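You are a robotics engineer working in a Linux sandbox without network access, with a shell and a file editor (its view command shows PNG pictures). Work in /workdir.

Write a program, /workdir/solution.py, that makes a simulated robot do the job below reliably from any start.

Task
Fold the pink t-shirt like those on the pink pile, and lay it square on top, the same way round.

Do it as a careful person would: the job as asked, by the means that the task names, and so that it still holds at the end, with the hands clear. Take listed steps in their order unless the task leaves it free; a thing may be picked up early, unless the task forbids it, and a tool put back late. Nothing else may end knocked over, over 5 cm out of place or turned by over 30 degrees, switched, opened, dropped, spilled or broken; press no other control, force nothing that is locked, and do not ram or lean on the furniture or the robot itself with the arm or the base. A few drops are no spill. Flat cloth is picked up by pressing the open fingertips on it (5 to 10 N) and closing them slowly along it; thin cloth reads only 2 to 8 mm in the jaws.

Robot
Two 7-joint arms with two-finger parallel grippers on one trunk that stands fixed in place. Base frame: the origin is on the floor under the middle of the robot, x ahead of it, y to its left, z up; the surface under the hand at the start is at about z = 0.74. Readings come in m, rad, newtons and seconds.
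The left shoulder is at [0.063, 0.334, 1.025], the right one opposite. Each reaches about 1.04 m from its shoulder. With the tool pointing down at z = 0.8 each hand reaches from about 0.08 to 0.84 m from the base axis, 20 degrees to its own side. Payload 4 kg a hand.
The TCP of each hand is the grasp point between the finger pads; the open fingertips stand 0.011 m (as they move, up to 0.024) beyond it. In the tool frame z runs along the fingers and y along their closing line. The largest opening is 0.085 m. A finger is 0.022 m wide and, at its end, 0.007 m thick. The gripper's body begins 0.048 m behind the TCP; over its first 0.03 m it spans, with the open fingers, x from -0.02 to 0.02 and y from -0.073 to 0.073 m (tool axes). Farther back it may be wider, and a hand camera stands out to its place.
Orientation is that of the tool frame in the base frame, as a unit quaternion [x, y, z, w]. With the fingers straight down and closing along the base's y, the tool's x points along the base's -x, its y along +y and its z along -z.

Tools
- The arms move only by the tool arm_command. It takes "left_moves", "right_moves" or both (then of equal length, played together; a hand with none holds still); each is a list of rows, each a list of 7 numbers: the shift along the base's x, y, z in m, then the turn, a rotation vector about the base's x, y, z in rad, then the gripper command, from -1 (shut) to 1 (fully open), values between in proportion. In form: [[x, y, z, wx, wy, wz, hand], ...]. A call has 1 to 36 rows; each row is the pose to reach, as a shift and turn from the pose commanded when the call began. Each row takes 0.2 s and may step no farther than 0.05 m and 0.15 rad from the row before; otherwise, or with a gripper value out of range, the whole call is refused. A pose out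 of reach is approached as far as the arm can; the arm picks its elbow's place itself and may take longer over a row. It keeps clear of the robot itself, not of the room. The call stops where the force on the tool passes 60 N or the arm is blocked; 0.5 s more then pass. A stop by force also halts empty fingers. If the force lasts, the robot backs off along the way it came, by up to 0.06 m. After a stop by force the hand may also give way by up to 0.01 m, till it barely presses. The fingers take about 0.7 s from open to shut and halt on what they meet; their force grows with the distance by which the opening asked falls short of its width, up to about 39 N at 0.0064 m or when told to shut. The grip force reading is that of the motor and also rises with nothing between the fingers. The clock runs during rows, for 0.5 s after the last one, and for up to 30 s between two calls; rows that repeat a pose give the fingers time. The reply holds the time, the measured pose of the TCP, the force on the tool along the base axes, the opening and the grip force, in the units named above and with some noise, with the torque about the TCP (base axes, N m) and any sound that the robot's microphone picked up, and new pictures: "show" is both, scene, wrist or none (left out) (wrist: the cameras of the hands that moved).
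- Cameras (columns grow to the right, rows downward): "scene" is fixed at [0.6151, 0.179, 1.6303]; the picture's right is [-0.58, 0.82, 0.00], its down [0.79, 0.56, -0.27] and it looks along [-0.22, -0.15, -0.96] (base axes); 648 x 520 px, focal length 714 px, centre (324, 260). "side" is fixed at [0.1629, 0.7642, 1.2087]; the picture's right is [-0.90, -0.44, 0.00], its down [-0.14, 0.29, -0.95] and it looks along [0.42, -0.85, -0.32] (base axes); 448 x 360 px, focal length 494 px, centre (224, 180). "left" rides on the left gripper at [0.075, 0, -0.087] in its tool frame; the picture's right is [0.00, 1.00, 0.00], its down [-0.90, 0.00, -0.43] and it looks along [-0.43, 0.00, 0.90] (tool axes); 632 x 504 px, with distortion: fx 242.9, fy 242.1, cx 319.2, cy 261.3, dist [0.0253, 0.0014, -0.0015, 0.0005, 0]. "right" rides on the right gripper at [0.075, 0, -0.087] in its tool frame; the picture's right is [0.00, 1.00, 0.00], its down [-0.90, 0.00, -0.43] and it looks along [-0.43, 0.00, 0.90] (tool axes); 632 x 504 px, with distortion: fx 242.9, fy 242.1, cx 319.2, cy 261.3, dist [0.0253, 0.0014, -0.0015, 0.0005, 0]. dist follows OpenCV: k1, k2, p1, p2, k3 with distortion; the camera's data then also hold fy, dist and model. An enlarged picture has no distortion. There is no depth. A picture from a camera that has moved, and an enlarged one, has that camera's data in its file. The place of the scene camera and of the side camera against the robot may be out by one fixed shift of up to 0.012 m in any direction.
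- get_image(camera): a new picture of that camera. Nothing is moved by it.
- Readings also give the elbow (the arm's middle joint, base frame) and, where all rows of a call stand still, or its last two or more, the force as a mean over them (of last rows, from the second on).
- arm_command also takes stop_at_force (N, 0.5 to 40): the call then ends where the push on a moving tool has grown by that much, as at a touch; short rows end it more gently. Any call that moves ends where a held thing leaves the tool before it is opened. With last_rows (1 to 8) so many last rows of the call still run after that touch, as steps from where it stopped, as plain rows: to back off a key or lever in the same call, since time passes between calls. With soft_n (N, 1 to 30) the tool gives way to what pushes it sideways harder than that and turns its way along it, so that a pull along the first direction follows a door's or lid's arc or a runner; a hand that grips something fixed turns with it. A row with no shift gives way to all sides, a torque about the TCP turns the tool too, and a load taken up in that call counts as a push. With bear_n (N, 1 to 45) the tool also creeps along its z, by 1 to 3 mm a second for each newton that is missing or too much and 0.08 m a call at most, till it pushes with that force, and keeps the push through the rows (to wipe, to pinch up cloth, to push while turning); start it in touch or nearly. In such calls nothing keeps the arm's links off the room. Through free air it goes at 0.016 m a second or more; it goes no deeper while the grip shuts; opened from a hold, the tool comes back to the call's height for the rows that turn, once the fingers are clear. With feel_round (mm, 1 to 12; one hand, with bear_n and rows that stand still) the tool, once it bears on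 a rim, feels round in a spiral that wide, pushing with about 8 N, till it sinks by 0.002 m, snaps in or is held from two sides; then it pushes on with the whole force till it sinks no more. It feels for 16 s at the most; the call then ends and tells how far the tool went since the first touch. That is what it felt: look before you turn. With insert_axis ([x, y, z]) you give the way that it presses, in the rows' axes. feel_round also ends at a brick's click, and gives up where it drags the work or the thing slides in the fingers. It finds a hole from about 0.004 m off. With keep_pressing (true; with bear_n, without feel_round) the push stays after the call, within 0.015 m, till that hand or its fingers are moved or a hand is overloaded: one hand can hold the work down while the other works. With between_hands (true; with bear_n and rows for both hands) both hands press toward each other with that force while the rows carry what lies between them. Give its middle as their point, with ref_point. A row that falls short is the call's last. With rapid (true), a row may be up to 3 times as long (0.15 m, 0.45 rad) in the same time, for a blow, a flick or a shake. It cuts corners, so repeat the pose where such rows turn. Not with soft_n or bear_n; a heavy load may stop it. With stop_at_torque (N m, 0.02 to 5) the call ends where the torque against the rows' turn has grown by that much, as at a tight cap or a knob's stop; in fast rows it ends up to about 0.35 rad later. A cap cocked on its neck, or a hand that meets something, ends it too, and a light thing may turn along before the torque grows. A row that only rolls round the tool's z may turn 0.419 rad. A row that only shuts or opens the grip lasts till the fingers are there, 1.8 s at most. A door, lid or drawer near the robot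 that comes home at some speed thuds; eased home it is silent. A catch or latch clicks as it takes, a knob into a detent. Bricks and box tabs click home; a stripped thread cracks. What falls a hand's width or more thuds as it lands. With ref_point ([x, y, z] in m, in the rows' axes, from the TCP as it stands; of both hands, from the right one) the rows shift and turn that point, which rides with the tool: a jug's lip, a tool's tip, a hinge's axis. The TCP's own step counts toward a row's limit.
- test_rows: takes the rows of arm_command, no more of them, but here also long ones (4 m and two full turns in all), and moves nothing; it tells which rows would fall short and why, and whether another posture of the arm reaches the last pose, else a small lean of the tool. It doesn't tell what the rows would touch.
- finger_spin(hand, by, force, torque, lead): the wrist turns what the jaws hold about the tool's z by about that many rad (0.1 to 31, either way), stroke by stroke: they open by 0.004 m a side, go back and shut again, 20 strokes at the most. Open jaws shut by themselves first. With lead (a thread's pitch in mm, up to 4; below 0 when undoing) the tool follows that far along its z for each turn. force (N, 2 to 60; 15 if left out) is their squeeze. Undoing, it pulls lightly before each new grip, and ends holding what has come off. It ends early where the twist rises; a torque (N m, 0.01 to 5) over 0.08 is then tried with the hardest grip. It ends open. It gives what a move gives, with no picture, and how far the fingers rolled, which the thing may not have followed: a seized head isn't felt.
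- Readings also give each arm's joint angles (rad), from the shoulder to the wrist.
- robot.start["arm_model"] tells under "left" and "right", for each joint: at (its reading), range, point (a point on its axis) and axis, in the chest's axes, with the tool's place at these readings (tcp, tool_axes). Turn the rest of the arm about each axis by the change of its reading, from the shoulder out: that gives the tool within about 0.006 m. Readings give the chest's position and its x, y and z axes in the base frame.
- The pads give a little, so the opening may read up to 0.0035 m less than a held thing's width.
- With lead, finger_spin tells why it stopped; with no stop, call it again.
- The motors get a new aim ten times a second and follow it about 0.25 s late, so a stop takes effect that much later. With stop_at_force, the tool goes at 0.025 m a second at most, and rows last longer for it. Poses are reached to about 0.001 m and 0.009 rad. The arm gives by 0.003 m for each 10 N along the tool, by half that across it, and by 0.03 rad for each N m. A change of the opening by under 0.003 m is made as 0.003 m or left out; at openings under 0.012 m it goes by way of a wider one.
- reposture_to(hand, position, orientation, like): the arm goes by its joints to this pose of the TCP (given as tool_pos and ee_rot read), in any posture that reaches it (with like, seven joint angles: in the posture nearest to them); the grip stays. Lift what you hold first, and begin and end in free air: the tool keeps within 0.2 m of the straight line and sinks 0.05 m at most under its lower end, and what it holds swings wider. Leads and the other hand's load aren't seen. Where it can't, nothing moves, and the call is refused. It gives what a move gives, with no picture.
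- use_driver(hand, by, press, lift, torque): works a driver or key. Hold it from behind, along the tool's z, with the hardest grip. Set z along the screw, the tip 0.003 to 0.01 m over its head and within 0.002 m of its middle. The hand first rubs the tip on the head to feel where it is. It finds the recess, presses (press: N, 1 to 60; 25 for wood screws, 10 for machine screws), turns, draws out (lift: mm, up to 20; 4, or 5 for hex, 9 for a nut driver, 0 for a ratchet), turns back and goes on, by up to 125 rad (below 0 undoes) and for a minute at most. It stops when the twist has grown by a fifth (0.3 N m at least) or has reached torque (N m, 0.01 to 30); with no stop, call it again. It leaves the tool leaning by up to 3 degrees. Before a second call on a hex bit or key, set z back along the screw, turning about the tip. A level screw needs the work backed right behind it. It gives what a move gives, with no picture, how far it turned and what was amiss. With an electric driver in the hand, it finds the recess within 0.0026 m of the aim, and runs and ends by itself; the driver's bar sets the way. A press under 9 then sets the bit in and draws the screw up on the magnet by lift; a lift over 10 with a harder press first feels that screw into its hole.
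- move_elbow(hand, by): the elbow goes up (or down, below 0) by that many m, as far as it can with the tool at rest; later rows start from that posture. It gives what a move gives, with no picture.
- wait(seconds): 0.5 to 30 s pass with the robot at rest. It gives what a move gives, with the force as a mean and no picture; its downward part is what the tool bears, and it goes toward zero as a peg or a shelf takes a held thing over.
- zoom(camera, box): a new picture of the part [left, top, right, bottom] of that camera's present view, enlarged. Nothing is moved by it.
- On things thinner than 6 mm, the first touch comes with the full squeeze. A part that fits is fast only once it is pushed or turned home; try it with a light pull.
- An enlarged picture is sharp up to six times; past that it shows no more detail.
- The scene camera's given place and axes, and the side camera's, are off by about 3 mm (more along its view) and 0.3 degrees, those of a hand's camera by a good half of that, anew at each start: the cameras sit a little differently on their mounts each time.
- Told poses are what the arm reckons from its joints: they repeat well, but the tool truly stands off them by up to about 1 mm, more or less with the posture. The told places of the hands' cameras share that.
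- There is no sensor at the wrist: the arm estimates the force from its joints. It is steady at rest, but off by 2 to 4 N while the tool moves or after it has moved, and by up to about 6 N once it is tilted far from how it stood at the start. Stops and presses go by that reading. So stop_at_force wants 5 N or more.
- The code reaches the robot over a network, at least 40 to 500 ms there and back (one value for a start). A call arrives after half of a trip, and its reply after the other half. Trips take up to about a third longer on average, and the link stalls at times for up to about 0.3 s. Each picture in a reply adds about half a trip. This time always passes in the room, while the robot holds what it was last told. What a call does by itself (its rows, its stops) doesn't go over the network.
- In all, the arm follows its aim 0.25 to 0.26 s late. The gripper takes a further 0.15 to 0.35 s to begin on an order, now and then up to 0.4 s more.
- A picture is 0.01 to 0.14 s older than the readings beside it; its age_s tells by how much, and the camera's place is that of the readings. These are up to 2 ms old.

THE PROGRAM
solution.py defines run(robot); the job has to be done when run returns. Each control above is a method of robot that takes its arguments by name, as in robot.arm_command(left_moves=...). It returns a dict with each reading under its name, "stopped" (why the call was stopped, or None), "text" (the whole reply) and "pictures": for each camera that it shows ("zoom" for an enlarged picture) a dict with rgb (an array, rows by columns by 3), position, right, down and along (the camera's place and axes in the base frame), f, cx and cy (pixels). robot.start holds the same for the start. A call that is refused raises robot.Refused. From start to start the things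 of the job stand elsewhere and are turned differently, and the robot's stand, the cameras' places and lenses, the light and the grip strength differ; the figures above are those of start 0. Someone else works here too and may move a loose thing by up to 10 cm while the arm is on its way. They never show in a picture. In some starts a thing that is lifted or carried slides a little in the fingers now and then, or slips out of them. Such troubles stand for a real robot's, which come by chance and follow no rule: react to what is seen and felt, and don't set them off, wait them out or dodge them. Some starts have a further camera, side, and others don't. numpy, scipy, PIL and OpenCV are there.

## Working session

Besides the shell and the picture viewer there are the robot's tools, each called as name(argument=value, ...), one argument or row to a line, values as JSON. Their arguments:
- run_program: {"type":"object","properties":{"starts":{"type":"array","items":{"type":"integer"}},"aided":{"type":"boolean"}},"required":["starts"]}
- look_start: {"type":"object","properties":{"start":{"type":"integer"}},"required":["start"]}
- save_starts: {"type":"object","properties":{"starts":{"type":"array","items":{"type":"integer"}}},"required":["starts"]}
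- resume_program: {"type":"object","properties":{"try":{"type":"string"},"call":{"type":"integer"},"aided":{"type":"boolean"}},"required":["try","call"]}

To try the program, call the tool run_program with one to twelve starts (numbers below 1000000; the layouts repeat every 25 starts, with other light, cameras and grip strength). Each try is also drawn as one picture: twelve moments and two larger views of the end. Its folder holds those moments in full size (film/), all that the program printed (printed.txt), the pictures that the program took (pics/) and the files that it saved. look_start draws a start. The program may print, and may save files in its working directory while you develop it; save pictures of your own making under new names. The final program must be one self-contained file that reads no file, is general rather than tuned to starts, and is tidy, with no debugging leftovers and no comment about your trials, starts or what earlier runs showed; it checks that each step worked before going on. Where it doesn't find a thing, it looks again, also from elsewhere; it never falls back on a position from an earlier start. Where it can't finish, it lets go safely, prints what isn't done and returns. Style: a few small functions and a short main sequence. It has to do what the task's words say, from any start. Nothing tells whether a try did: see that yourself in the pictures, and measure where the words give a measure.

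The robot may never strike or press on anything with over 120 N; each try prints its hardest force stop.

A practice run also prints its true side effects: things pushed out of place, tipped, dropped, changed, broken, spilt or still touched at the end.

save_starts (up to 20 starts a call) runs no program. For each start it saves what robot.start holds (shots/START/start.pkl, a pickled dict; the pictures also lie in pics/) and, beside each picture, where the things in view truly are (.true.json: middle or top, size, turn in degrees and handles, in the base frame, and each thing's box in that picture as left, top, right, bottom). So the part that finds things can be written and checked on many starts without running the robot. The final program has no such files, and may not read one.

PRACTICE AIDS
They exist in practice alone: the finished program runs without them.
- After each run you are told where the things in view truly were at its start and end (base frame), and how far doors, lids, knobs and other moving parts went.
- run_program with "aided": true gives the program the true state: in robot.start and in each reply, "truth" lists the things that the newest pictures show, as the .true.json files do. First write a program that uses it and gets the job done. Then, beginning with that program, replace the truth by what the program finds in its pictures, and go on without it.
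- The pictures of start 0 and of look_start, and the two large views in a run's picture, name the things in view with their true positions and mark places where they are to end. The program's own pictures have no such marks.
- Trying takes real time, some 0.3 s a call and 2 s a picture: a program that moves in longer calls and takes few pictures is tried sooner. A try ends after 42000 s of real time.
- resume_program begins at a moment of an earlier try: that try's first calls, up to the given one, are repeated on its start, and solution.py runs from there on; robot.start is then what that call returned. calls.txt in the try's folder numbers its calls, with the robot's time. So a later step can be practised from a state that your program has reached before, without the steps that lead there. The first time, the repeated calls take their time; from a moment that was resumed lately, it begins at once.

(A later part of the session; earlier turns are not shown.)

```bash
cd /workdir && cat dev/p_vision.py dev/p_debug.py; cat dev/mock.py | head -120
```

```text
# ---------------------------------------------------------------- seeing

def to_cell(points):
    return (np.asarray(points) - ORIGIN) / CELL


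def cells_of(mask):
    return np.argwhere(mask) * CELL + ORIGIN


def lookup(field, points):
    return ndimage.map_coordinates(field, np.moveaxis(to_cell(points), -1, 0), order=1, mode='nearest')


def polygon(corners):
    mask = np.zeros(GRID, np.uint8)
    return cv2.fillPoly(mask, [np.round(to_cell(corners)[:, ::-1] * 8).astype(np.int32)], 1, shift=3) > 0


def footprint(frame, margin=0.0):
    """The cells that a folded t-shirt covers, with a margin around them."""
    return polygon(placed(frame, rectangle(FOLDED + 2 * margin)))


def depth_in(mask):
    """Distance to the mask's edge, positive inside."""
    inside, outside = (cv2.distanceTransform(m.astype(np.uint8), cv2.DIST_L2, 5) for m in (mask, ~mask))
    return np.where(mask, inside - 0.5, 0.5 - outside).clip(-500, 500) * CELL


def largest(mask):
    labels, count = ndimage.label(mask)
    return labels == 1 + np.argmax(np.bincount(labels.ravel())[1:]) if count else mask


def contour(mask):
    chains, _ = cv2.findContours(mask.astype(np.uint8), cv2.RETR_EXTERNAL, cv2.CHAIN_APPROX_NONE)
    return max(chains, key=len)[:, 0, ::-1] * CELL + ORIGIN


def area(mask):
    return mask.sum() * CELL ** 2


def from_above(picture, z):
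    """A hand camera's picture laid on the plane at height z, and how well it shows each cell."""
    axes = np.array([picture['right'], picture['down'], picture['along']], np.float32)
    cells = np.moveaxis(np.indices(GRID), 0, -1) * CELL + ORIGIN
    rays = (np.dstack([cells, np.full(GRID, z)]) - picture['position']).astype(np.float32)
    x, y, depth = np.moveaxis(rays @ axes.T, -1, 0)
    x, y = (np.clip(v / np.maximum(depth, 1e-3), -3, 3) for v in (x, y))
    k1, k2, p1, p2, k3 = picture.get('dist', np.zeros(5))
    r2 = x * x + y * y
    radial = 1 + r2 * (k1 + r2 * (k2 + r2 * k3))
    column = picture['cx'] + picture['f'] * (x * radial + 2 * p1 * x * y + p2 * (r2 + 2 * x * x))
    row = picture['cy'] + picture.get('fy', picture['f']) * (y * radial + p1 * (r2 + 2 * y * y) + 2 * p2 * x * y)
    clear_of_fingers = y < 0.13
    seen = (depth > 0.05) & (column > 2) & (column < picture['rgb'].shape[1] - 3) & (row > 2) & clear_of_fingers
    rgb = cv2.remap(picture['rgb'].astype(np.float32), column.astype(np.float32), row.astype(np.float32),
                    cv2.INTER_LINEAR)
    return cv2.GaussianBlur(rgb, (0, 0), 0.7), seen * np.abs(rays[..., 2]) / np.linalg.norm(rays, axis=2)


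def pinkness(rgb):
    return (rgb[..., 0] + rgb[..., 2] - 2 * rgb[..., 1]) / (rgb.sum(axis=-1) + 30)


def hidden_by(pile, eye, z):
    """The cells at height z that the pile (x, y, heading, top) covers for an eye."""
    base = placed(pile, rectangle(FOLDED + 0.04))
    top = eye[:2] + (base - eye[:2]) * (eye[2] - z) / (eye[2] - pile[3])
    return polygon(cv2.convexHull(np.vstack([base, top]).astype(np.float32))[:, 0])


class View:
    """Where pink cloth lies, pieced together from pictures."""

    def __init__(self, pictures, z=TABLE + 0.005, pile=None):
        best, self.pink = np.zeros(GRID), np.zeros(GRID, bool)
        for picture in pictures:
            rgb, quality = from_above(picture, z)
            if pile is not None:
                quality[hidden_by(pile, picture['position'], z)] = 0
            self.pink = np.where(quality > best, pinkness(rgb) > 0.115, self.pink)
            best = np.maximum(best, quality)
        self.seen = best > 0
        self.cloth = ndimage.binary_opening(ndimage.binary_fill_holes(self.pink))
        self.printed = self.cloth & ~self.pink


def find_table(pictures):
    """The convex patch of table colour around the pink things."""
    found = np.zeros(GRID, bool)
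    for picture in pictures:
        rgb, quality = from_above(picture, TABLE)
        away = -depth_in(ndimage.binary_opening((pinkness(rgb) > 0.115) & (quality > 0), iterations=4))
        around = (away > 0.02) & (away < 0.05) & (quality > 0)
        if around.any():
            ratio = rgb / np.median(rgb[around], axis=0)
            smooth = ndimage.gaussian_gradient_magnitude(np.log(rgb.sum(axis=2) + 10), 2) < 0.02
            alike = (ratio.min(axis=2) > 0.6) & (np.ptp(ratio, axis=2) < 0.16) & smooth & (quality > 0)
            labels, _ = ndimage.label(ndimage.binary_opening(alike, iterations=3))
            votes = np.bincount(labels[around], minlength=2)[1:]
            found |= ndimage.binary_dilation(labels == 1 + np.argmax(votes), iterations=3)
    if not found.any():
        raise Setback('the table is not in sight')
    return polygon(cv2.convexHull(cells_of(found).astype(np.float32))[:, 0])


def misfit(depth, points, normals):
    """How far each point of an outline lies from a cloth's edge that faces the same way."""
    return np.max([np.abs(lookup(depth, points + normals * by) + by) for by in (-0.008, 0.008)], axis=0)


def outline_cost(depth, frames, points, normals, tolerance):
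    """For each frame, the mean misfit of an outline that is laid in it."""
    frames = np.atleast_2d(frames)
    turns = np.array([[np.sin(frames[:, 2]), -np.cos(frames[:, 2])], heading(frames[:, 2])])
    spots, faces = (np.einsum('pi,ijf->fpj', v, turns) for v in (points, normals))
    return np.minimum(misfit(depth, spots + frames[:, None, :2], faces), tolerance).mean(axis=1)


def fit_outline(mask, corners, tolerance=0.015, near=None):
    """The frame that lays an outline best on the mask's edge, anywhere or near a given frame, and its mean misfit."""
    depth, (points, normals) = depth_in(mask), spaced(corners, 0.008)
    guesses = [near]
    if near is None:
        edge = np.vstack([chain[::4, 0, ::-1] for chain in cv2.findContours(
            mask.astype(np.uint8), cv2.RETR_EXTERNAL, cv2.CHAIN_APPROX_NONE)[0]]) * CELL + ORIGIN
        facing = angle([-lookup(slope, edge) for slope in np.gradient(ndimage.gaussian_filter(depth, 4))])
        frames = np.array([(*(spot - placed(np.array([0, 0, turn]), point)), turn)
                           for spot, face in zip(edge, facing) for point, normal in zip(points[::7], normals[::7])
                           for turn in face - angle(normal) + np.pi / 2 + np.array([-0.1, 0.1])])
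        guesses = frames[np.argsort(outline_cost(depth, frames, points[::3], normals[::3], tolerance))[:16]]
    steps = np.vstack([np.zeros(3), np.diag([0.008, 0.008, 0.04])])
    best = min((optimize.minimize(lambda frame: outline_cost(depth, frame, points, normals, tolerance)[0], guess,
                                  method='Nelder-Mead', options={'initial_simplex': guess + steps, 'xatol': 3e-4})
                for guess in guesses), key=lambda fit: fit.fun)
    return np.array([*best.x[:2], wrap(best.x[2])]), best.fun


def box_around(mask, way=0.0):
    """The frame and size of the least rectangle around a mask, headed as nearly as can be along a direction."""
    middle, size, turn = cv2.minAreaRect(cells_of(mask).astype(np.float32))
    quarters = np.round(wrap(way - np.radians(turn + 90)) / (np.pi / 2))
    return (np.array([*middle, wrap(np.radians(turn + 90) + quarters * np.pi / 2)]),
            np.array(size[::-1] if quarters % 2 else size) + CELL)


def find_folded(view):
    """The frame of a folded t-shirt, headed for its collar: the print lies away from that."""
    if area(view.cloth) > 0.03:
        frame, error = fit_outline(view.cloth, rectangle(np.full(2, FOLDED.mean())), 0.02)
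        core = (depth_in(view.cloth) > 0.07) & footprint(frame, -0.04)
        mask = view.cloth & (depth_in(core) > -0.078)
        if error < 0.014 and area(view.printed & mask) > 4e-4:
            return box_around(mask, angle(box_around(mask)[0][:2] - cells_of(view.printed & mask).mean(axis=0)))[0]
    raise Setback('the pile is not in sight')


def height_of_print(pictures, frame):
    """The height at which two pictures agree on the print inside a frame."""
    patch = footprint(frame, -0.025)
    low, high = TABLE, TABLE + 0.1
    for _ in range(2):
        heights = np.linspace(low, high, 9)
        scores = [np.corrcoef([pinkness(from_above(p, z)[0][patch]) for p in pictures])[0, 1] for z in heights]
        z = heights[np.argmax(scores)]
        low, high = z - 0.01, z + 0.01
    return z


def end_toward(mask, spot):
    """The point of a heap that is nearest to a spot beyond it, and the heading in which it sticks out."""
    cells = cells_of(mask)
    tip = cells[np.argmin(np.linalg.norm(cells - spot, axis=1))]
    return tip, angle(tip - cells[np.linalg.norm(cells - tip, axis=1) < 0.04].mean(axis=0))


def sleeve_like(mask):
    """The end of a heap that stands out most between notches, as a sleeve does, and its heading."""
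    beyond = -depth_in(depth_in(mask) > min(0.035, 0.8 * depth_in(mask).max())) - 0.035
    notches = (depth_in(depth_in(mask) > -0.04) > 0.042) & ~mask
    labels, count = ndimage.label(mask & (beyond > 0.004))
    found = [(0, *end_toward(mask, SHOULDER['left'][:2]))]
    for part in (labels == label for label in range(1, count + 1)):
        if area(part) > 1e-4:
            cells, out = cells_of(part), beyond[part]
            tip, root = cells[out > out.max() - 0.006].mean(axis=0), cells[out < out.min() + 0.004].mean(axis=0)
            root = root if np.linalg.norm(tip - root) > 0.005 else cells_of(mask).mean(axis=0)
            found.append((area(part) * (area(notches & (depth_in(part) > -0.03)) + 2e-5), tip, angle(tip - root)))
    return max(found, key=lambda end: end[0])[1:]


def farthest(mask, near, way, radius):
    """The point of the mask's edge, within a radius of a place, that lies farthest along a direction."""
    edge = contour(mask)
    edge = edge[np.linalg.norm(edge - near, axis=1) < radius]
    if not len(edge):
        raise Setback('a corner of the t-shirt is not where it belongs')
    return edge[np.argmax(edge @ way)]


def edge_near(mask, point, way):
    """Where the mask's edge crosses the line through a point, going along a direction."""
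    steps = np.arange(-0.05, 0.05, 0.001)
    inside = lookup(mask.astype(float), point + steps[:, None] * way) > 0.5
    if not inside.any():
        raise Setback('an edge of the t-shirt is not where it belongs')
    return point + steps[inside].max() * way


def shows_front(view, frame):
    return area(view.printed & polygon(placed(frame, rectangle(np.array([0.18, 0.18])) + (0, -0.16)))) > 2e-4


def matches(mask, frame, corners):
    """The share of a stretch of the outline that lies on the mask's edge."""
    points, normals = spaced(corners, 0.004)
    return np.mean(misfit(depth_in(mask), placed(frame, points), placed(frame, normals) - frame[:2]) < 0.015)


def fit_print(printed, motif, way):
    """The frame, headed about that way, in which the points of a motif cover a print best."""
    middle, soft = cells_of(printed).mean(axis=0), ndimage.gaussian_filter(printed.astype(float), 1.5)
    frames = [np.array([*placed(np.array([*middle, turn]), -motif.mean(axis=0)), turn])
              for turn in way + np.arange(-0.6, 0.6, 0.01)]
    return max(frames, key=lambda frame: lookup(soft, placed(frame, motif)).mean())


def bulge(edge):
    """The point of an outline that sticks out farthest from the left or right side, and by how much."""
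    beside = np.abs(edge[:, 1]) < 0.1
    sides = [np.median(edge[beside & (edge[:, 0] * side > 0), 0]) for side in (-1, 1)]
    beyond = np.maximum(sides[0] - edge[:, 0], edge[:, 0] - sides[1])
    widest = edge[np.argmax(beyond)]
    return np.median(edge[np.abs(edge[:, 0] - widest[0]) < 0.004], axis=0), beyond.max()

import time as _time
_T0 = _time.time()
def log(*a):
    with open('log.txt', 'a') as f:
        print(*[np.round(x, 3).tolist() if isinstance(x, (np.ndarray, float, np.floating)) else x for x in a], file=f)
class _Spy:
    def __init__(s, r): s.r, s.start, s.Refused, s.n, s.said = r, r.start, r.Refused, 0, set()
    def __getattr__(s, name):
        def call(**kw):
            m = kw.get('left_moves') or kw.get('right_moves')
            R = getattr(s.r, name)(**kw); s.n += 1
            if name == 'reposture_to': log('REPOSTURE', R['text'][:600])
            if name == 'arm_command':
                rows = len(kw.get('left_moves') or kw.get('right_moves'))
                log(f"#{s.n} t={R['clock']:.1f} real={_time.time()-_T0:.0f} rows={rows}", *[k for k in kw if 'moves' not in k],
                    *[f"| {h[0]}:{R[h+'_tool_pos']} F{R[h+'_force']} w{R[h+'_grip_width']} e{np.round(R[h+'_elbow'],2).tolist()} q {np.round(R[h+'_joint angles'],1).tolist()}" for h in HANDS if h + '_moves' in kw],
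                    'STOP ' + R['stopped'][:130] if R['stopped'] else '', *['NOTE ' + l[:200] for l in R['text'].split('\n') if 'reach' in l or 'sound' in l or 'short' in l or 'slip' in l or 'slid' in l])
            else:
                log(f"#{s.n} {name} {kw}")
                for t in R.get('truth') or []:
                    if 't-shirt' in t.get('name', ''):
                        line = [t['own_corners'], t['neck'], t['lies_open'], t['top_z'], t['corners']] if 'own_corners' in t else [t.get('centre'), t.get('yaw')]
                        if str(line) not in s.said:
                            s.said.add(str(line)); log('   truth', *line)
            return R
        return call
def snap(robot):
    for camera in ('side', 'scene'):
        if camera in robot.start['pictures'] and hasattr(robot.r, 'zoom'): robot.get_image(camera=camera)
_kept = []
def keep(name, picture, z, frame):
    u, v = np.meshgrid(np.arange(-0.17, 0.17, 0.001), np.arange(0.17, -0.17, -0.001))
    P = np.dstack([placed(frame, np.dstack([u, v])), np.full(u.shape, z)]) - picture['position']
    x, y, d = np.moveaxis(P @ np.array([picture['right'], picture['down'], picture['along']]).T, -1, 0); x, y = x / d, y / d
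    k = 1 + (x * x + y * y) * picture['dist'][0]
    rgb = cv2.remap(picture['rgb'], (picture['cx'] + picture['f'] * x * k).astype(np.float32), (picture['cy'] + picture['fy'] * y * k).astype(np.float32), cv2.INTER_CUBIC)
    _kept.append(name); cv2.imwrite(f'k{len(_kept):02d}_{name}.jpg', rgb[..., ::-1])
def next_variant():
    global V, _N
    _N += 1
    if _N < REPEAT:
        V = variant(_K, _N); log('variant', _K, V)
        raise Setback('forced redo')
_run = run
def run(robot):
    global V, _K, _N
    _K, _N = IDS.get(tuple(robot.start['left_tool_pos'][:2]), 0), 0
    V = variant(_K, 0); log('variant', _K, V)
    _run(_Spy(robot))
"""Kinematic stand-in with drawn pictures: catches coding errors, unreachable poses and near collisions."""
import pickle, numpy as np, json, glob, cv2, sys, time
from scipy.spatial.transform import Rotation as Rot
sys.path.insert(0, '/workdir'); import solution as M
PINK = (220, 110, 160)
class Mock:
    class Refused(Exception): pass
    def __init__(s, n):
        s.start = pickle.load(open(f'/workdir/shots/{n}/start.pkl', 'rb'))
        T = [t for f in glob.glob(f'/workdir/shots/{n}/pics/*.true.json') for t in json.load(open(f))['things']]
        p = ([t for t in T if 'yaw' in t] + [dict(centre=[.66, -.53], yaw=-90)])[0]; s.pile = np.array([*p['centre'][:2], np.radians(p['yaw'] + 90)])
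        s.st = dict(s.start); pics = [s.start['pictures'][h] for h in M.HANDS]
        c = M.cells_of(M.find_table(pics)); x0, y1 = c[:, 0].min(), c[:, 1].max()
        s.table = M.polygon(np.array([(x0, y1), (x0 + .8, y1), (x0 + .8, y1 - 1.3), (x0, y1 - 1.3)]))
        h = [t for t in T if 'own_corners' in t][0]; c, sl = np.array(h['centre'][:2]), np.array(h['own_corners'][2][:2])
        s.shirt = (np.linalg.norm(np.moveaxis(np.indices(M.GRID), 0, -1) * M.CELL + M.ORIGIN - c, axis=2) < 0.08) | M.polygon(M.placed(np.array([*sl, M.angle(sl - c)]), [(-.02, 0), (.02, 0), (.02, -.12), (-.02, -.12)]))
        s.print = s.shirt & False
        s.shut = {h: False for h in M.HANDS}; s.stage = 0; s.worst = (1, 1); s.grab = {}; s.npic = 0
    def tip(s, h): return np.array(s.st[h + '_tool_pos']) + M.TIP * Rot.from_quat(s.st[h + '_ee_rot']).apply([0, 0, 1])
    def pose(s, p, R, w):
        z = R.apply([0, 0, 1]); l = M.unit(z[:2]) * np.arccos(np.clip(-z[2], -1, 1))
        yaw = M.angle((Rot.from_rotvec([-l[1], l[0], 0]) * R).apply([1, 0, 0]))
        return np.r_[p + M.TIP * z, yaw, l, w]
    def arm_command(s, **kw):
        s.st = dict(s.st); k = 3 if kw.get('rapid') else 1; track = {}; s.st['stopped'] = None
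        n = len(kw.get('left_moves') or kw.get('right_moves')); assert 1 <= n <= 36
        if 'stop_at_force' in kw and len(kw) > 2:
            n = n // 2 + 1; s.st['stopped'] = 'force'
        for h in M.HANDS:
            rows = (kw.get(h + '_moves') or [[0] * 6 + [-1 if s.shut[h] else s.st[h + '_grip_width'] / 0.0425 - 1]] * n)[:n]
            p0, r0 = np.array(s.st[h + '_tool_pos']), Rot.from_quat(s.st[h + '_ee_rot']); prev = np.zeros(7); track[h] = []
            q = list(s.st[h + '_joint angles']); last = s.pose(p0, r0, 0)
            for r in map(np.array, rows):
                assert np.linalg.norm(r[:3] - prev[:3]) <= 0.05 * k + 1e-9, 'step'
                assert (Rot.from_rotvec(r[3:6]) * Rot.from_rotvec(prev[3:6]).inv()).magnitude() <= 0.15 * k, 'turn'
                prev = r; R = Rot.from_rotvec(r[3:6]) * r0; P = s.pose(p0 + r[:3], R, (r[6] + 1) * 0.0425)
                q[6] -= M.SIDE[h] * M.wrap(P[3] - M.azimuth(h, P) - last[3] + M.azimuth(h, last)); last = P
                if abs(q[6]) > 2.75: print('   !! q7', h, round(q[6], 2))
                track[h].append(M.arm_shape(h, P))
            s.st[h + '_tool_pos'] = list(p0 + r[:3]); s.st[h + '_ee_rot'] = list(R.as_quat()); s.st[h + '_grip_width'] = max(0.006, (r[6] + 1) * 0.0425)
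            s.st[h + '_joint angles'] = q; s.st[h + '_elbow'] = track[h][-1][1][0, M.ELBOW, :3]
            if r[6] < -0.99 and not s.shut[h]: s.grab[h] = s.tip(h)[:2]
            track[h + 'open'] = s.shut[h] and r[6] > -0.99; s.shut[h] = r[6] < -0.99
        slack = min(t[0][0] for h in M.HANDS for t in track[h]); gap = min(M.gaps_between(a[1], b[1])[0, 0] for a, b in zip(track['left'], track['right']))
        if slack < -0.005 or gap < 0.01: print('   !! stage', s.stage, 't', round(s.st['clock'], 1), 'slack', round(slack, 3), 'gap', round(gap, 3), np.round(s.tip('left'), 2), np.round(s.tip('right'), 2))
        if track['leftopen'] or track['rightopen']: s.released([h for h in M.HANDS if track[h + 'open']])
        s.st['clock'] += n * 0.2 + 0.8; s.before = getattr(s, 'now', None); s.now = (s.tip('left') + s.tip('right'))[:2] / 2
        if n > 3 and not s.st['stopped']: s.came = M.unit(s.now - s.before) if s.before is not None else None
        return s.st
    def released(s, hands):
        s.stage += 1; L, R = s.tip('left')[:2], s.tip('right')[:2]; mid = (L + R) / 2
        if s.stage == 1:
            f = np.array([0, 0, 0.0]); a, b = np.array([-0.255, -0.14]), np.array([0.15, -0.46])
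            f[2] = M.angle(L - R) - M.angle(M.placed(f, a) - M.placed(f, b)); f[:2] = L - M.placed(f, a)
            s.shirt = M.polygon(M.placed(f, M.OUTLINE[4:-1]))
        elif s.stage == 2:
            s.shirt = M.polygon(M.placed(s.flat, M.OUTLINE + (0, s.pull)))
            s.stage += not s.pull
        elif s.stage == 3:
            s.shirt = M.polygon(M.placed(s.flat, M.OUTLINE))
        elif s.stage >= 7:
            if len(hands) == 2:
                g = (s.grab['left'] + s.grab['right']) / 2; f0 = np.array([*g, M.angle(s.grab['left'] - s.grab['right'])]); f1 = np.array([*mid, M.angle(L - R)])
                s.shirt = M.polygon(M.placed(f1, M.within(f0, M.contour(s.shirt))))
                if s.stage == 8: s.shirt = s.shirt & False
        elif len(hands) == 2 or s.stage <= 6:
            g = np.mean([s.grab[h] for h in hands], axis=0); c = (g + mid) / 2; way = M.unit(mid - g)
            P = M.cells_of(s.shirt); d = (P - c) @ way; P = P - 2 * np.minimum(d, 0)[:, None] * way
            m = np.zeros(M.GRID, bool); m[tuple(np.round(M.to_cell(P)).astype(int).T)] = True; s.shirt = M.ndimage.binary_closing(m, iterations=2)
    def get_image(s, camera):
        R = Rot.from_quat(s.st[camera + '_ee_rot']); p = dict(s.start['pictures'][camera]); p['dist'] = np.zeros(5)
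        p['position'] = np.array(s.st[camera + '_tool_pos']) + R.apply([0.075, 0, -0.087])
        p['right'], p['down'], p['along'] = R.apply([[0, 1, 0], [-0.903, 0, -0.429], [-0.429, 0, 0.903]])
        v, u = np.indices((504, 632)); ray = ((u - p['cx']) / p['f'])[..., None] * p['right'] + ((v - p['cy']) / p['fy'])[..., None] * p['down'] + p['along']
        at = lambda z: (p['position'] + ray * ((z - p['position'][2]) / np.minimum(ray[..., 2], -1e-3))[..., None])[..., :2]
        rgb = np.full((504, 632, 3), 60, np.uint8); P = at(0.745); L = lambda m, P: M.lookup(m.astype(float), P) > 0.5
        rgb[L(s.table, P)] = (170, 150, 120); shirt = s.shirt
        held = [h for h in M.HANDS if s.shut[h]]
        if s.stage == 0 and held:
            t = s.tip(held[0])[:2]; w = M.TRAIL
            shirt = M.polygon(M.placed(np.array([*t, w]), np.array([(0, 0), (.06, -.3), (0, -.43), (-.06, -.3)])))
        rgb[L(shirt & ~s.print, P)] = PINK; rgb[L(s.print, P)] = 240; Q = M.within(s.pile, at(0.781))
        rgb[(abs(Q) < M.FOLDED / 2).all(axis=2)] = PINK
        rgb[((abs(Q - (0, -0.07)) < (0.06, 0.015)).all(axis=2) | (abs(Q - (0, -0.02)) < (0.02, 0.02)).all(axis=2))] = 240
        s.npic += 1
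        return {**s.st, 'pictures': {camera: {**p, 'rgb': rgb}}}
_push = M.Job.push_pile
def push(job, by):
    _push(job, by); job.arms.robot.r.pile[:2] = job.pile[:2]; print('   pushed', by)
M.Job.push_pile = push
M.REPEAT = 1
_plan = M.Job.plan_flat
def plan(job, *a):
    r = _plan(job, *a); job.arms.robot.r.flat = r[0]; job.arms.robot.r.pull = M.PULL; return r
M.Job.plan_flat = plan
if __name__ == '__main__':
    for n in sys.argv[1:]:
        t = time.time(); m = Mock(int(n)); print('== start', n); M.run(m); print('   pile err', np.round(m.pile[:2] - m.tip('right')[:2], 2), 'clock', round(m.st['clock']), 'stage', m.stage, 'pics', m.npic, 'cpu', round(time.time() - t))
```

```bash
cd /workdir && ls runs | tail -30; d=$(ls -d runs/022*314*); ls $d; grep -n -B12 -m1 setback $d/log.txt | cut -c1-330
```

```text
020_start310
020_start316
020_start318
020_start319
020_start321
020_start324
021_start0
021_start1
021_start11
021_start12
021_start13
021_start14
021_start2
021_start21
021_start3
021_start5
021_start7
021_start8
022_start301
022_start302
022_start303
022_start308
022_start311
022_start312
022_start313
022_start314
022_start315
022_start317
022_start320
022_start322
calls.txt
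film
film.png
k01_pile.jpg
k02_top.jpg
log.txt
pics
printed.txt
solution.py
15-#11 t=18.6 real=33 rows=2 rapid | r:[0.4203, -0.6203, 1.1044] F[-1.1, -1.2, -0.1] w0.0851 e[0.18, -0.42, 1.42] q [-0.6, 0.4, 0.2, 1.2, -0.1, 1.6, 0.1] 
16-#12 t=21.2 real=35 rows=4 rapid | l:[0.4759, 0.1761, 0.844] F[1.6, -1.1, -0.4] w0.0397 e[0.3, 0.31, 1.37] q [0.1, 0.6, -0.4, 1.8, 0.3, 0.8, -0.2] 
17-#13 t=22.5 real=43 rows=3 | l:[0.4759, 0.1756, 0.7702] F[1.6, 0.9, -0.3] w0.04 e[0.34, 0.29, 1.34] q [0.2, 0.7, -0.3, 1.9, 0.3, 0.6, -0.3] 
18-#14 t=25.6 real=108 rows=3 bear_n | l:[0.4779, 0.1764, 0.7662] F[2.9, 2.3, 6.6] w0.0035 e[0.34, 0.29, 1.34] q [0.2, 0.7, -0.3, 1.9, 0.4, 0.6, -0.3] 
19-#15 t=28.9 real=185 rows=9 rapid | l:[0.6176, 0.0394, 1.3051] F[1.5, 1.9, -2.4] w0.0035 e[0.26, 0.3, 1.4] q [0.2, 0.5, -0.4, 0.6, 0.1, 1.5, -0.1] 
20-#16 t=33.8 real=286 rows=17 | l:[0.5532, 0.6035, 0.8905] F[0.8, 1.5, -2.1] w0.0035 e[0.29, 0.51, 1.33] q [-0.7, 0.8, -0.3, 1.3, 0.2, 1.1, 0.8] | r:[0.5147, 0.0869, 1.1654] F[-0.1, -0.4, -0.6] w0.0851 e[0.26, -0.21, 1.38] q [0.6, 0.6, -0.4, 0.8, 0.3, 1.5, -0.1] 
21-#17 get_image {'camera': 'right'}
22-far end [0.696, 0.12] -1.278
23-#18 t=35.7 real=330 rows=4 rapid | r:[0.693, 0.1389, 0.8504] F[-0.5, -0.4, 2.5] w0.04 e[0.38, -0.1, 1.18] q [0.6, 1.2, -0.2, 0.5, 0.3, 1.2, -0.5] 
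24-#19 t=37.0 real=358 rows=3 | r:[0.6937, 0.1389, 0.7759] F[-1.0, -0.5, 1.6] w0.04 e[0.39, -0.1, 1.15] q [0.6, 1.3, -0.2, 0.6, 0.3, 1.0, -0.5] 
25-#20 t=39.5 real=417 rows=3 bear_n | r:[0.6957, 0.1389, 0.7689] F[-0.9, -1.8, 6.1] w0.0013 e[0.39, -0.1, 1.15] q [0.6, 1.3, -0.2, 0.6, 0.3, 1.0, -0.5] 
26-#21 t=41.5 real=461 rows=6 rapid | l:[0.6758, 0.412, 1.0606] F[1.3, 1.6, -0.8] w0.0035 e[0.34, 0.41, 1.33] q [-0.3, 0.8, -0.3, 0.7, 0.2, 1.6, 0.7] | r:[0.6745, -0.0565, 1.0631] F[-0.4, 0.4, 0.6] w0.0006 e[0.34, -0.23, 1.32] q [0.4, 0.8, -0.2, 0.6, 0.1, 1.5, -0.5] 
27:setback the t-shirt slipped or caught on the way
```

```bash
cd /workdir && for d in runs/02[012]*; do echo $d $(grep -E '^(swing|grip|stack)' $d/log.txt | cut -c1-150 | sed 's/\[[0-9., ]*\]$//' | tr '\n' ';'); done 2>/dev/null | cut -c1-420
```

```text
runs/020_start300 swing 1.6 0.12 ;stack 1.53;grip 0.002 0.006 [-0.078, 0.002, -0.002] [-0.081, 0.506, -0.037];swing 1.6 0.06 ;stack 1.324;grip 0.006 0.006 [0.125, 0.297, 0.037] ;
runs/020_start304 swing -1.6 0.06 ;stack -1.313;grip 0.006 0.007 [-0.058, 0.507, -0.029] [-0.062, 0.1, -0.003];
runs/020_start305 swing 1.6 0.12 ;stack 1.419;grip 0.005 0.006 [-0.09, -0.196, 0.009] [-0.082, 0.204, -0.012];
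runs/020_start306 swing -1.3 0.12 ;stack -2.121;grip 0.006 0.007 [0.258, 0.197, 0.052] [0.262, -0.196, -0.048];
runs/020_start307 swing 1.6 0.12 ;stack 1.332;grip 0.007 0.008 [-0.061, -0.295, 0.009] [-0.062, 0.104, -0.003];
runs/020_start309 swing -1.3 0.12 ;stack -1.609;grip 0.006 0.005 [0.339, 0.67, 0.239] ;
runs/020_start310 swing 1.6 0.06 ;stack 1.787;grip 0.006 0.006 [-2.989, 0.004, -0.004] [-0.011, 0.918, -0.003];
runs/020_start316 swing 1.6 0.06 ;stack 1.901;grip 0.006 0.006 [-3.14, 0.006, 0.004] [-0.013, 0.92, -0.006];
runs/020_start318 swing -1.6 0.12 ;stack -1.994;grip 0.005 0.006 [0.114, 0.497, 0.061] ;
runs/020_start319 swing 1.6 0.06 ;stack 1.661;grip 0.006 0.006 [-0.12, 0.006, 0.002] ;
runs/020_start321 swing -1.9 0 ;stack -0.937;grip 0.005 0.006 [-0.366, 0.559, -0.225] [-0.366, 0.19, -0.064];
runs/020_start324 swing -1.3 0.12 ;stack -1.918;grip 0.006 0.004 [0.308, 0.672, 0.214] ;
runs/021_start0 swing 1.9 0.12 ;stack 1.168;grip 0.005 0.005 [0.293, -0.001, -0.01] ;
runs/021_start1 swing -1.3 0 ;stack -1.493;grip 0.005 0.005 [0.257, 0.687, 0.179] ;
runs/021_start11 swing 1.6 0 ;stack 1.122;grip 0.006 0.006 [0.224, 0.001, -0.01] ;swing 1.6 0.12 ;stack 1.263;grip 0.006 0.006 [0.079, -0.294, -0.03] ;
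runs/021_start12 swing 1.9 0.12 ;stack 0.803;grip 0.006 0.006 [0.276, -0.288, -0.085] ;swing 1.6 0.12 ;stack 0.991;grip 0.007 0.006 [0.097, -0.3, -0.033] ;
runs/021_start13 swing 1.6 0.12 ;stack 1.327;grip 0.006 0.006 [0.082, -0.198, -0.02] ;swing 1.6 0.12 ;stack 1.395;grip 0.006 0.007 [0.014, -0.297, -0.01] ;
runs/021_start14 swing 1.9 0.12 ;swing 1.9 0.12 ;stack 0.951;grip 0.006 0.006 [0.298, -0.283, -0.087] ;
runs/021_start2 swing -1.3 0.06 ;stack -1.55;grip 0.006 0.01 [0.325, 0.76, 0.258] ;swing -1.3 0 ;stack -1.544;grip 0.005 0.005 [0.307, 0.876, 0.274] ;
runs/021_start21 swing -1.9 0 ;stack -1.373;grip 0.006 0.006 [0.055, 0.4, 0.023] ;swing -1.9 0 ;stack -1.138;grip 0.007 0.006 [-0.125, 0.405, -0.047] [-0.118, 0.004, 0.008];
runs/021_start3 swing -1.6 0.06 ;stack -1.752;grip 0.007 0.006 [0.133, 0.404, 0.057] ;
runs/021_start5 swing 1.9 0.12 ;swing 1.6 0.12 ;stack 1.326;grip 0.006 0.006 [-0.0, 0.004, -0.008] [-0.004, 0.507, -0.007];
runs/021_start7 swing 1.6 0.12 ;stack 1.292;grip 0.006 0.007 [-0.002, -0.299, -0.004] ;swing 1.6 0.12 ;stack 1.391;grip 0.006 0.004 [-0.119, -0.192, 0.015] [-0.119, 0.199, -0.026];
runs/021_start8 swing 1.6 0.12 ;stack 1.423;grip 0.004 0.006 [-0.0, 0.198, -0.006] [-0.002, 0.607, -0.009];swing 1.6 0.12 ;stack 1.412;grip 0.005 0.006 [-0.002, 0.303, -0.004] [-0.0, 0.601, 0.004];
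runs/022_start301 swing -1.3 0.12 ;stack -1.562;grip 0.005 0.006 [0.32, 0.389, 0.128] [0.312, -0.089, -0.026];
runs/022_start302 swing -1.3 0.06 ;stack -1.485;grip 0.004 0.005 [0.246, 0.89, 0.219] ;swing -1.3 0 ;stack -1.54;grip 0.005 0.005 [0.322, 0.87, 0.278] ;swing -1.3 0.06 ;stack -1.436;grip 0.006 0.005 [0.227, 0.791, 0.179] ;
runs/022_start303 swing -1.3 0.06 ;stack -1.933;grip 0.004 0.008 [0.359, 0.377, 0.146] [0.366, 0.001, -0.004];swing -1.3 0.12 ;stack -1.997;grip 0.006 0.007 [0.433, 0.28, 0.127] [0.432, -0.091, -0.032];
runs/022_start308 swing 1.6 0.12 ;stack 1.518;grip 0.004 0.004 [-0.105, 0.203, -0.033] [-0.109, 0.708, -0.071];
runs/022_start311 swing 1.6 0.06 ;stack 1.312;grip 0.006 0.006 [0.058, 0.01, -0.002] ;
runs/022_start312 swing 1.6 0.12 ;stack 1.082;grip 0.006 0.006 [0.01, -0.297, -0.012] ;
runs/022_start313 swing 1.6 0.12 ;stack 1.369;grip 0.006 0.006 [0.02, 0.006, -0.002] ;
runs/022_start314 swing 1.6 0.06 ;stack 1.249;grip 0.006 0.006 [-0.004, -0.192, -0.004] [-0.008, 0.202, -0.005];
runs/022_start315 swing 1.3 0.12 ;stack 1.279;grip 0.006 0.007 [-0.246, 0.193, -0.058] [-0.248, 0.588, -0.141];
runs/022_start317 swing 1.9 0.06 ;stack 1.656;grip 0.005 0.006 [-2.843, -0.002, -0.002] ;
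runs/022_start320 swing 1.9 0.12 ;stack 1.492;grip 0.006 0.007 [-2.743, -0.269, -0.116] ;
runs/022_start322 swing -1.3 0.06 ;stack -1.359;grip 0.006 0.005 [0.308, 0.673, 0.216] ;
```

```bash
cd /workdir && for d in runs/022_start302 runs/021_start2 runs/022_start322 runs/021_start1 runs/020_start309; do echo == $d; grep -E '^(pile|packet|swing|stack|grip|check|plan|setback| \[)' $d/log.txt | cut -c1-210; done
```

```text
== runs/022_start302
pile [0.614, -0.385, 0.343, 0.772] table [0.33, -0.694] [1.12, 0.6]
plan 0.7210000157356262 [0.838, 0.08, 0.0] ('left', 'right')
packet [0.76, 0.078, 3.12] [0.198, 0.252] 0.909
swing -1.3 0.06 [5.5, 5.6, 5.5, 4.5, 4.6, 5.8, 4.4, 3.9, 4.8, 6.5, 5.9, 5.6, 6.7, 6.0, 5.1, 7.8, 6.7, 5.5]
packet [0.604, 0.138, 1.807] [0.197, 0.253] 0.891
pile [0.614, -0.385, 0.322, 0.772]
stack -1.485
grip 0.004 0.005 [0.246, 0.89, 0.219] [0.683, 0.39, 0.321]
check [-0.118, -0.136] [0.126, 0.115] [0.025, 0.113] 0.049 [0.124, 0.052] 0.018
setback the collar is not in the middle
setback an edge of the t-shirt is not where it belongs
plan 0.7110000252723694 [0.838, 0.08, 0.0] ('left', 'right')
packet [0.749, 0.083, -3.142] [0.196, 0.244] 0.912
swing -1.3 0 [4.8, 5.1, 5.3, 4.1, 4.7, 6.1, 3.9, 4.3, 4.6, 6.3, 6.2, 5.1, 6.6, 6.3, 4.6, 7.5, 6.6, 5.3]
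packet [0.658, 0.144, 1.883] [0.196, 0.249] 0.9
pile [0.605, -0.386, 0.343, 0.772]
stack -1.54
grip 0.005 0.005 [0.322, 0.87, 0.278] [0.913, 0.369, 0.475]
check [-0.099, -0.152] [0.123, 0.118] [0.033, 0.118] 0.048 [0.122, 0.036] 0.018
setback the collar is not in the middle
plan 0.6970000267028809 [0.838, 0.08, 0.0] ('left', 'right')
packet [0.753, 0.076, -3.142] [0.194, 0.252] 0.902
swing -1.3 0.06 [5.0, 5.2, 5.7, 4.4, 4.8, 6.2, 4.1, 3.9, 4.4, 6.5, 6.3, 5.3, 6.6, 5.9, 5.0, 7.7, 6.7, 5.5]
packet [0.601, 0.136, 1.795] [0.193, 0.254] 0.893
pile [0.596, -0.389, 0.359, 0.772]
stack -1.436
grip 0.006 0.005 [0.227, 0.791, 0.179] [0.224, 0.491, 0.122]
check [-0.102, -0.123] [0.105, 0.119] [0.008, 0.125] 0.044 [-0.1, 0.075] 0.008
== runs/021_start2
pile [0.613, -0.385, 0.322, 0.775] table [0.332, -0.696] [1.124, 0.6]
plan 0.7889999747276306 [0.848, 0.08, 0.0] ('left', 'right')
setback the t-shirt slipped or caught on the way
plan 0.7599999904632568 [0.848, 0.08, 0.0] ('left', 'right')
packet [0.758, 0.083, -3.142] [0.204, 0.254] 0.892
swing -1.3 0.06 [5.3, 5.0, 4.9, 4.0, 4.3, 5.5, 3.8, 3.2, 3.8, 6.2, 5.5, 4.8, 6.1, 5.3, 4.1, 7.9, 6.0, 5.0]
packet [0.611, 0.141, 1.893] [0.201, 0.254] 0.885
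pile [0.613, -0.386, 0.343, 0.775]
stack -1.55
grip 0.006 0.01 [0.325, 0.76, 0.258] [0.469, 0.454, 0.231]
check [-0.096, -0.141] [0.126, 0.117] [0.036, 0.095] 0.049 [0.125, 0.03] 0.012
setback the collar is not in the middle
plan 0.7590000033378601 [0.848, 0.08, 0.0] ('left', 'right')
packet [0.727, 0.078, 3.127] [0.192, 0.242] 0.89
swing -1.3 0 [4.6, 5.4, 6.4, 4.3, 5.1, 6.0, 3.9, 3.9, 4.7, 6.3, 6.0, 5.1, 5.8, 5.6, 4.5, 7.4, 5.9, 5.1]
packet [0.641, 0.138, 1.866] [0.191, 0.239] 0.891
pile [0.613, -0.385, 0.322, 0.775]
stack -1.544
grip 0.005 0.005 [0.307, 0.876, 0.274] [0.753, 0.367, 0.343]
check [-0.098, -0.139] [0.129, 0.116] [0.02, 0.112] 0.048 [0.127, 0.049] 0.016
check [-0.106, -0.137] [0.112, 0.113] [0.009, 0.112] 0.047 [-0.105, 0.061] 0.008
== runs/022_start322
pile [0.606, -0.419, 0.528, 0.775] table [0.286, -0.692] [1.082, 0.604]
plan 0.3109999895095825 [0.798, 0.06, 0.0] ('left', 'right')
packet [0.714, 0.036, -3.117] [0.19, 0.245] 0.9
swing -1.3 0.06 [4.5, 5.1, 6.0, 4.0, 5.0, 5.9, 3.4, 2.3, 2.9, 8.4, 8.0, 6.8, 9.0, 7.5, 7.0, 10.2, 9.1, 8.2]
packet [0.557, 0.094, 1.878] [0.191, 0.24] 0.905
pile [0.605, -0.42, 0.519, 0.775]
stack -1.359
grip 0.006 0.005 [0.308, 0.673, 0.216] [0.301, 0.292, 0.095]
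check [-0.105, -0.117] [0.114, 0.125] [-0.008, 0.134] 0.046 [0.112, 0.07] 0.011
check [-0.107, -0.116] [0.104, 0.125] [-0.012, 0.133] 0.045 [-0.106, 0.067] 0.01
check [-0.101, -0.118] [0.108, 0.123] [-0.009, 0.132] 0.045 [-0.1, 0.06] 0.006
== runs/021_start1
pile [0.433, -0.409, 0.339, 0.775] table [0.232, -0.648] [1.028, 0.65]
pile [0.433, -0.407, 0.322, 0.775]
plan 0.07500000298023224 [0.748, 0.02, 0.0] ('left', 'right')
setback the t-shirt slipped or caught on the way
plan 0.07400000095367432 [0.748, 0.02, 0.0] ('left', 'right')
packet [0.658, 0.021, 3.113] [0.187, 0.25] 0.89
swing -1.3 0 [5.2, 5.4, 5.1, 4.6, 5.0, 4.9, 2.1, 2.3, 2.8, 5.2, 4.2, 4.2, 6.0, 5.1, 4.8, 7.3, 5.9, 6.9]
packet [0.563, 0.08, 1.824] [0.194, 0.244] 0.891
pile [0.432, -0.408, 0.331, 0.775]
stack -1.493
grip 0.005 0.005 [0.257, 0.687, 0.179] [0.254, 0.302, 0.079]
check [-0.117, -0.124] [0.112, 0.118] [-0.007, 0.126] 0.048 [-0.115, 0.063] 0.012
check [-0.11, -0.125] [0.112, 0.118] [-0.007, 0.126] 0.048 [0.111, 0.079] 0.01
check [-0.111, -0.124] [0.107, 0.118] [-0.009, 0.126] 0.047 [0.105, 0.091] 0.007
== runs/020_start309
pile [0.505, -0.331, 0.13, 0.778] table [0.334, -0.644] [1.122, 0.65]
plan 0.7599999904632568 [0.848, 0.06, 0.0] ('left', 'right')
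packet [0.749, 0.036, 3.074] [0.187, 0.251] 0.916
swing -1.3 0.12 [7.0, 7.2, 6.8, 6.0, 5.3, 6.4, 3.9, 3.3, 3.2, 4.4, 4.1, 4.2, 4.6, 3.8, 3.8, 7.9, 6.1, 5.4]
packet [0.532, 0.11, 1.751] [0.184, 0.249] 0.931
pile [0.505, -0.331, 0.142, 0.778]
stack -1.609
grip 0.006 0.005 [0.339, 0.67, 0.239] [0.18, 0.305, 0.06]
check [-0.103, -0.123] [0.108, 0.126] [-0.004, 0.107] 0.046 [0.106, 0.078] 0.011
check [-0.104, -0.123] [0.101, 0.125] [-0.005, 0.106] 0.045 [-0.102, 0.048] 0.009
```

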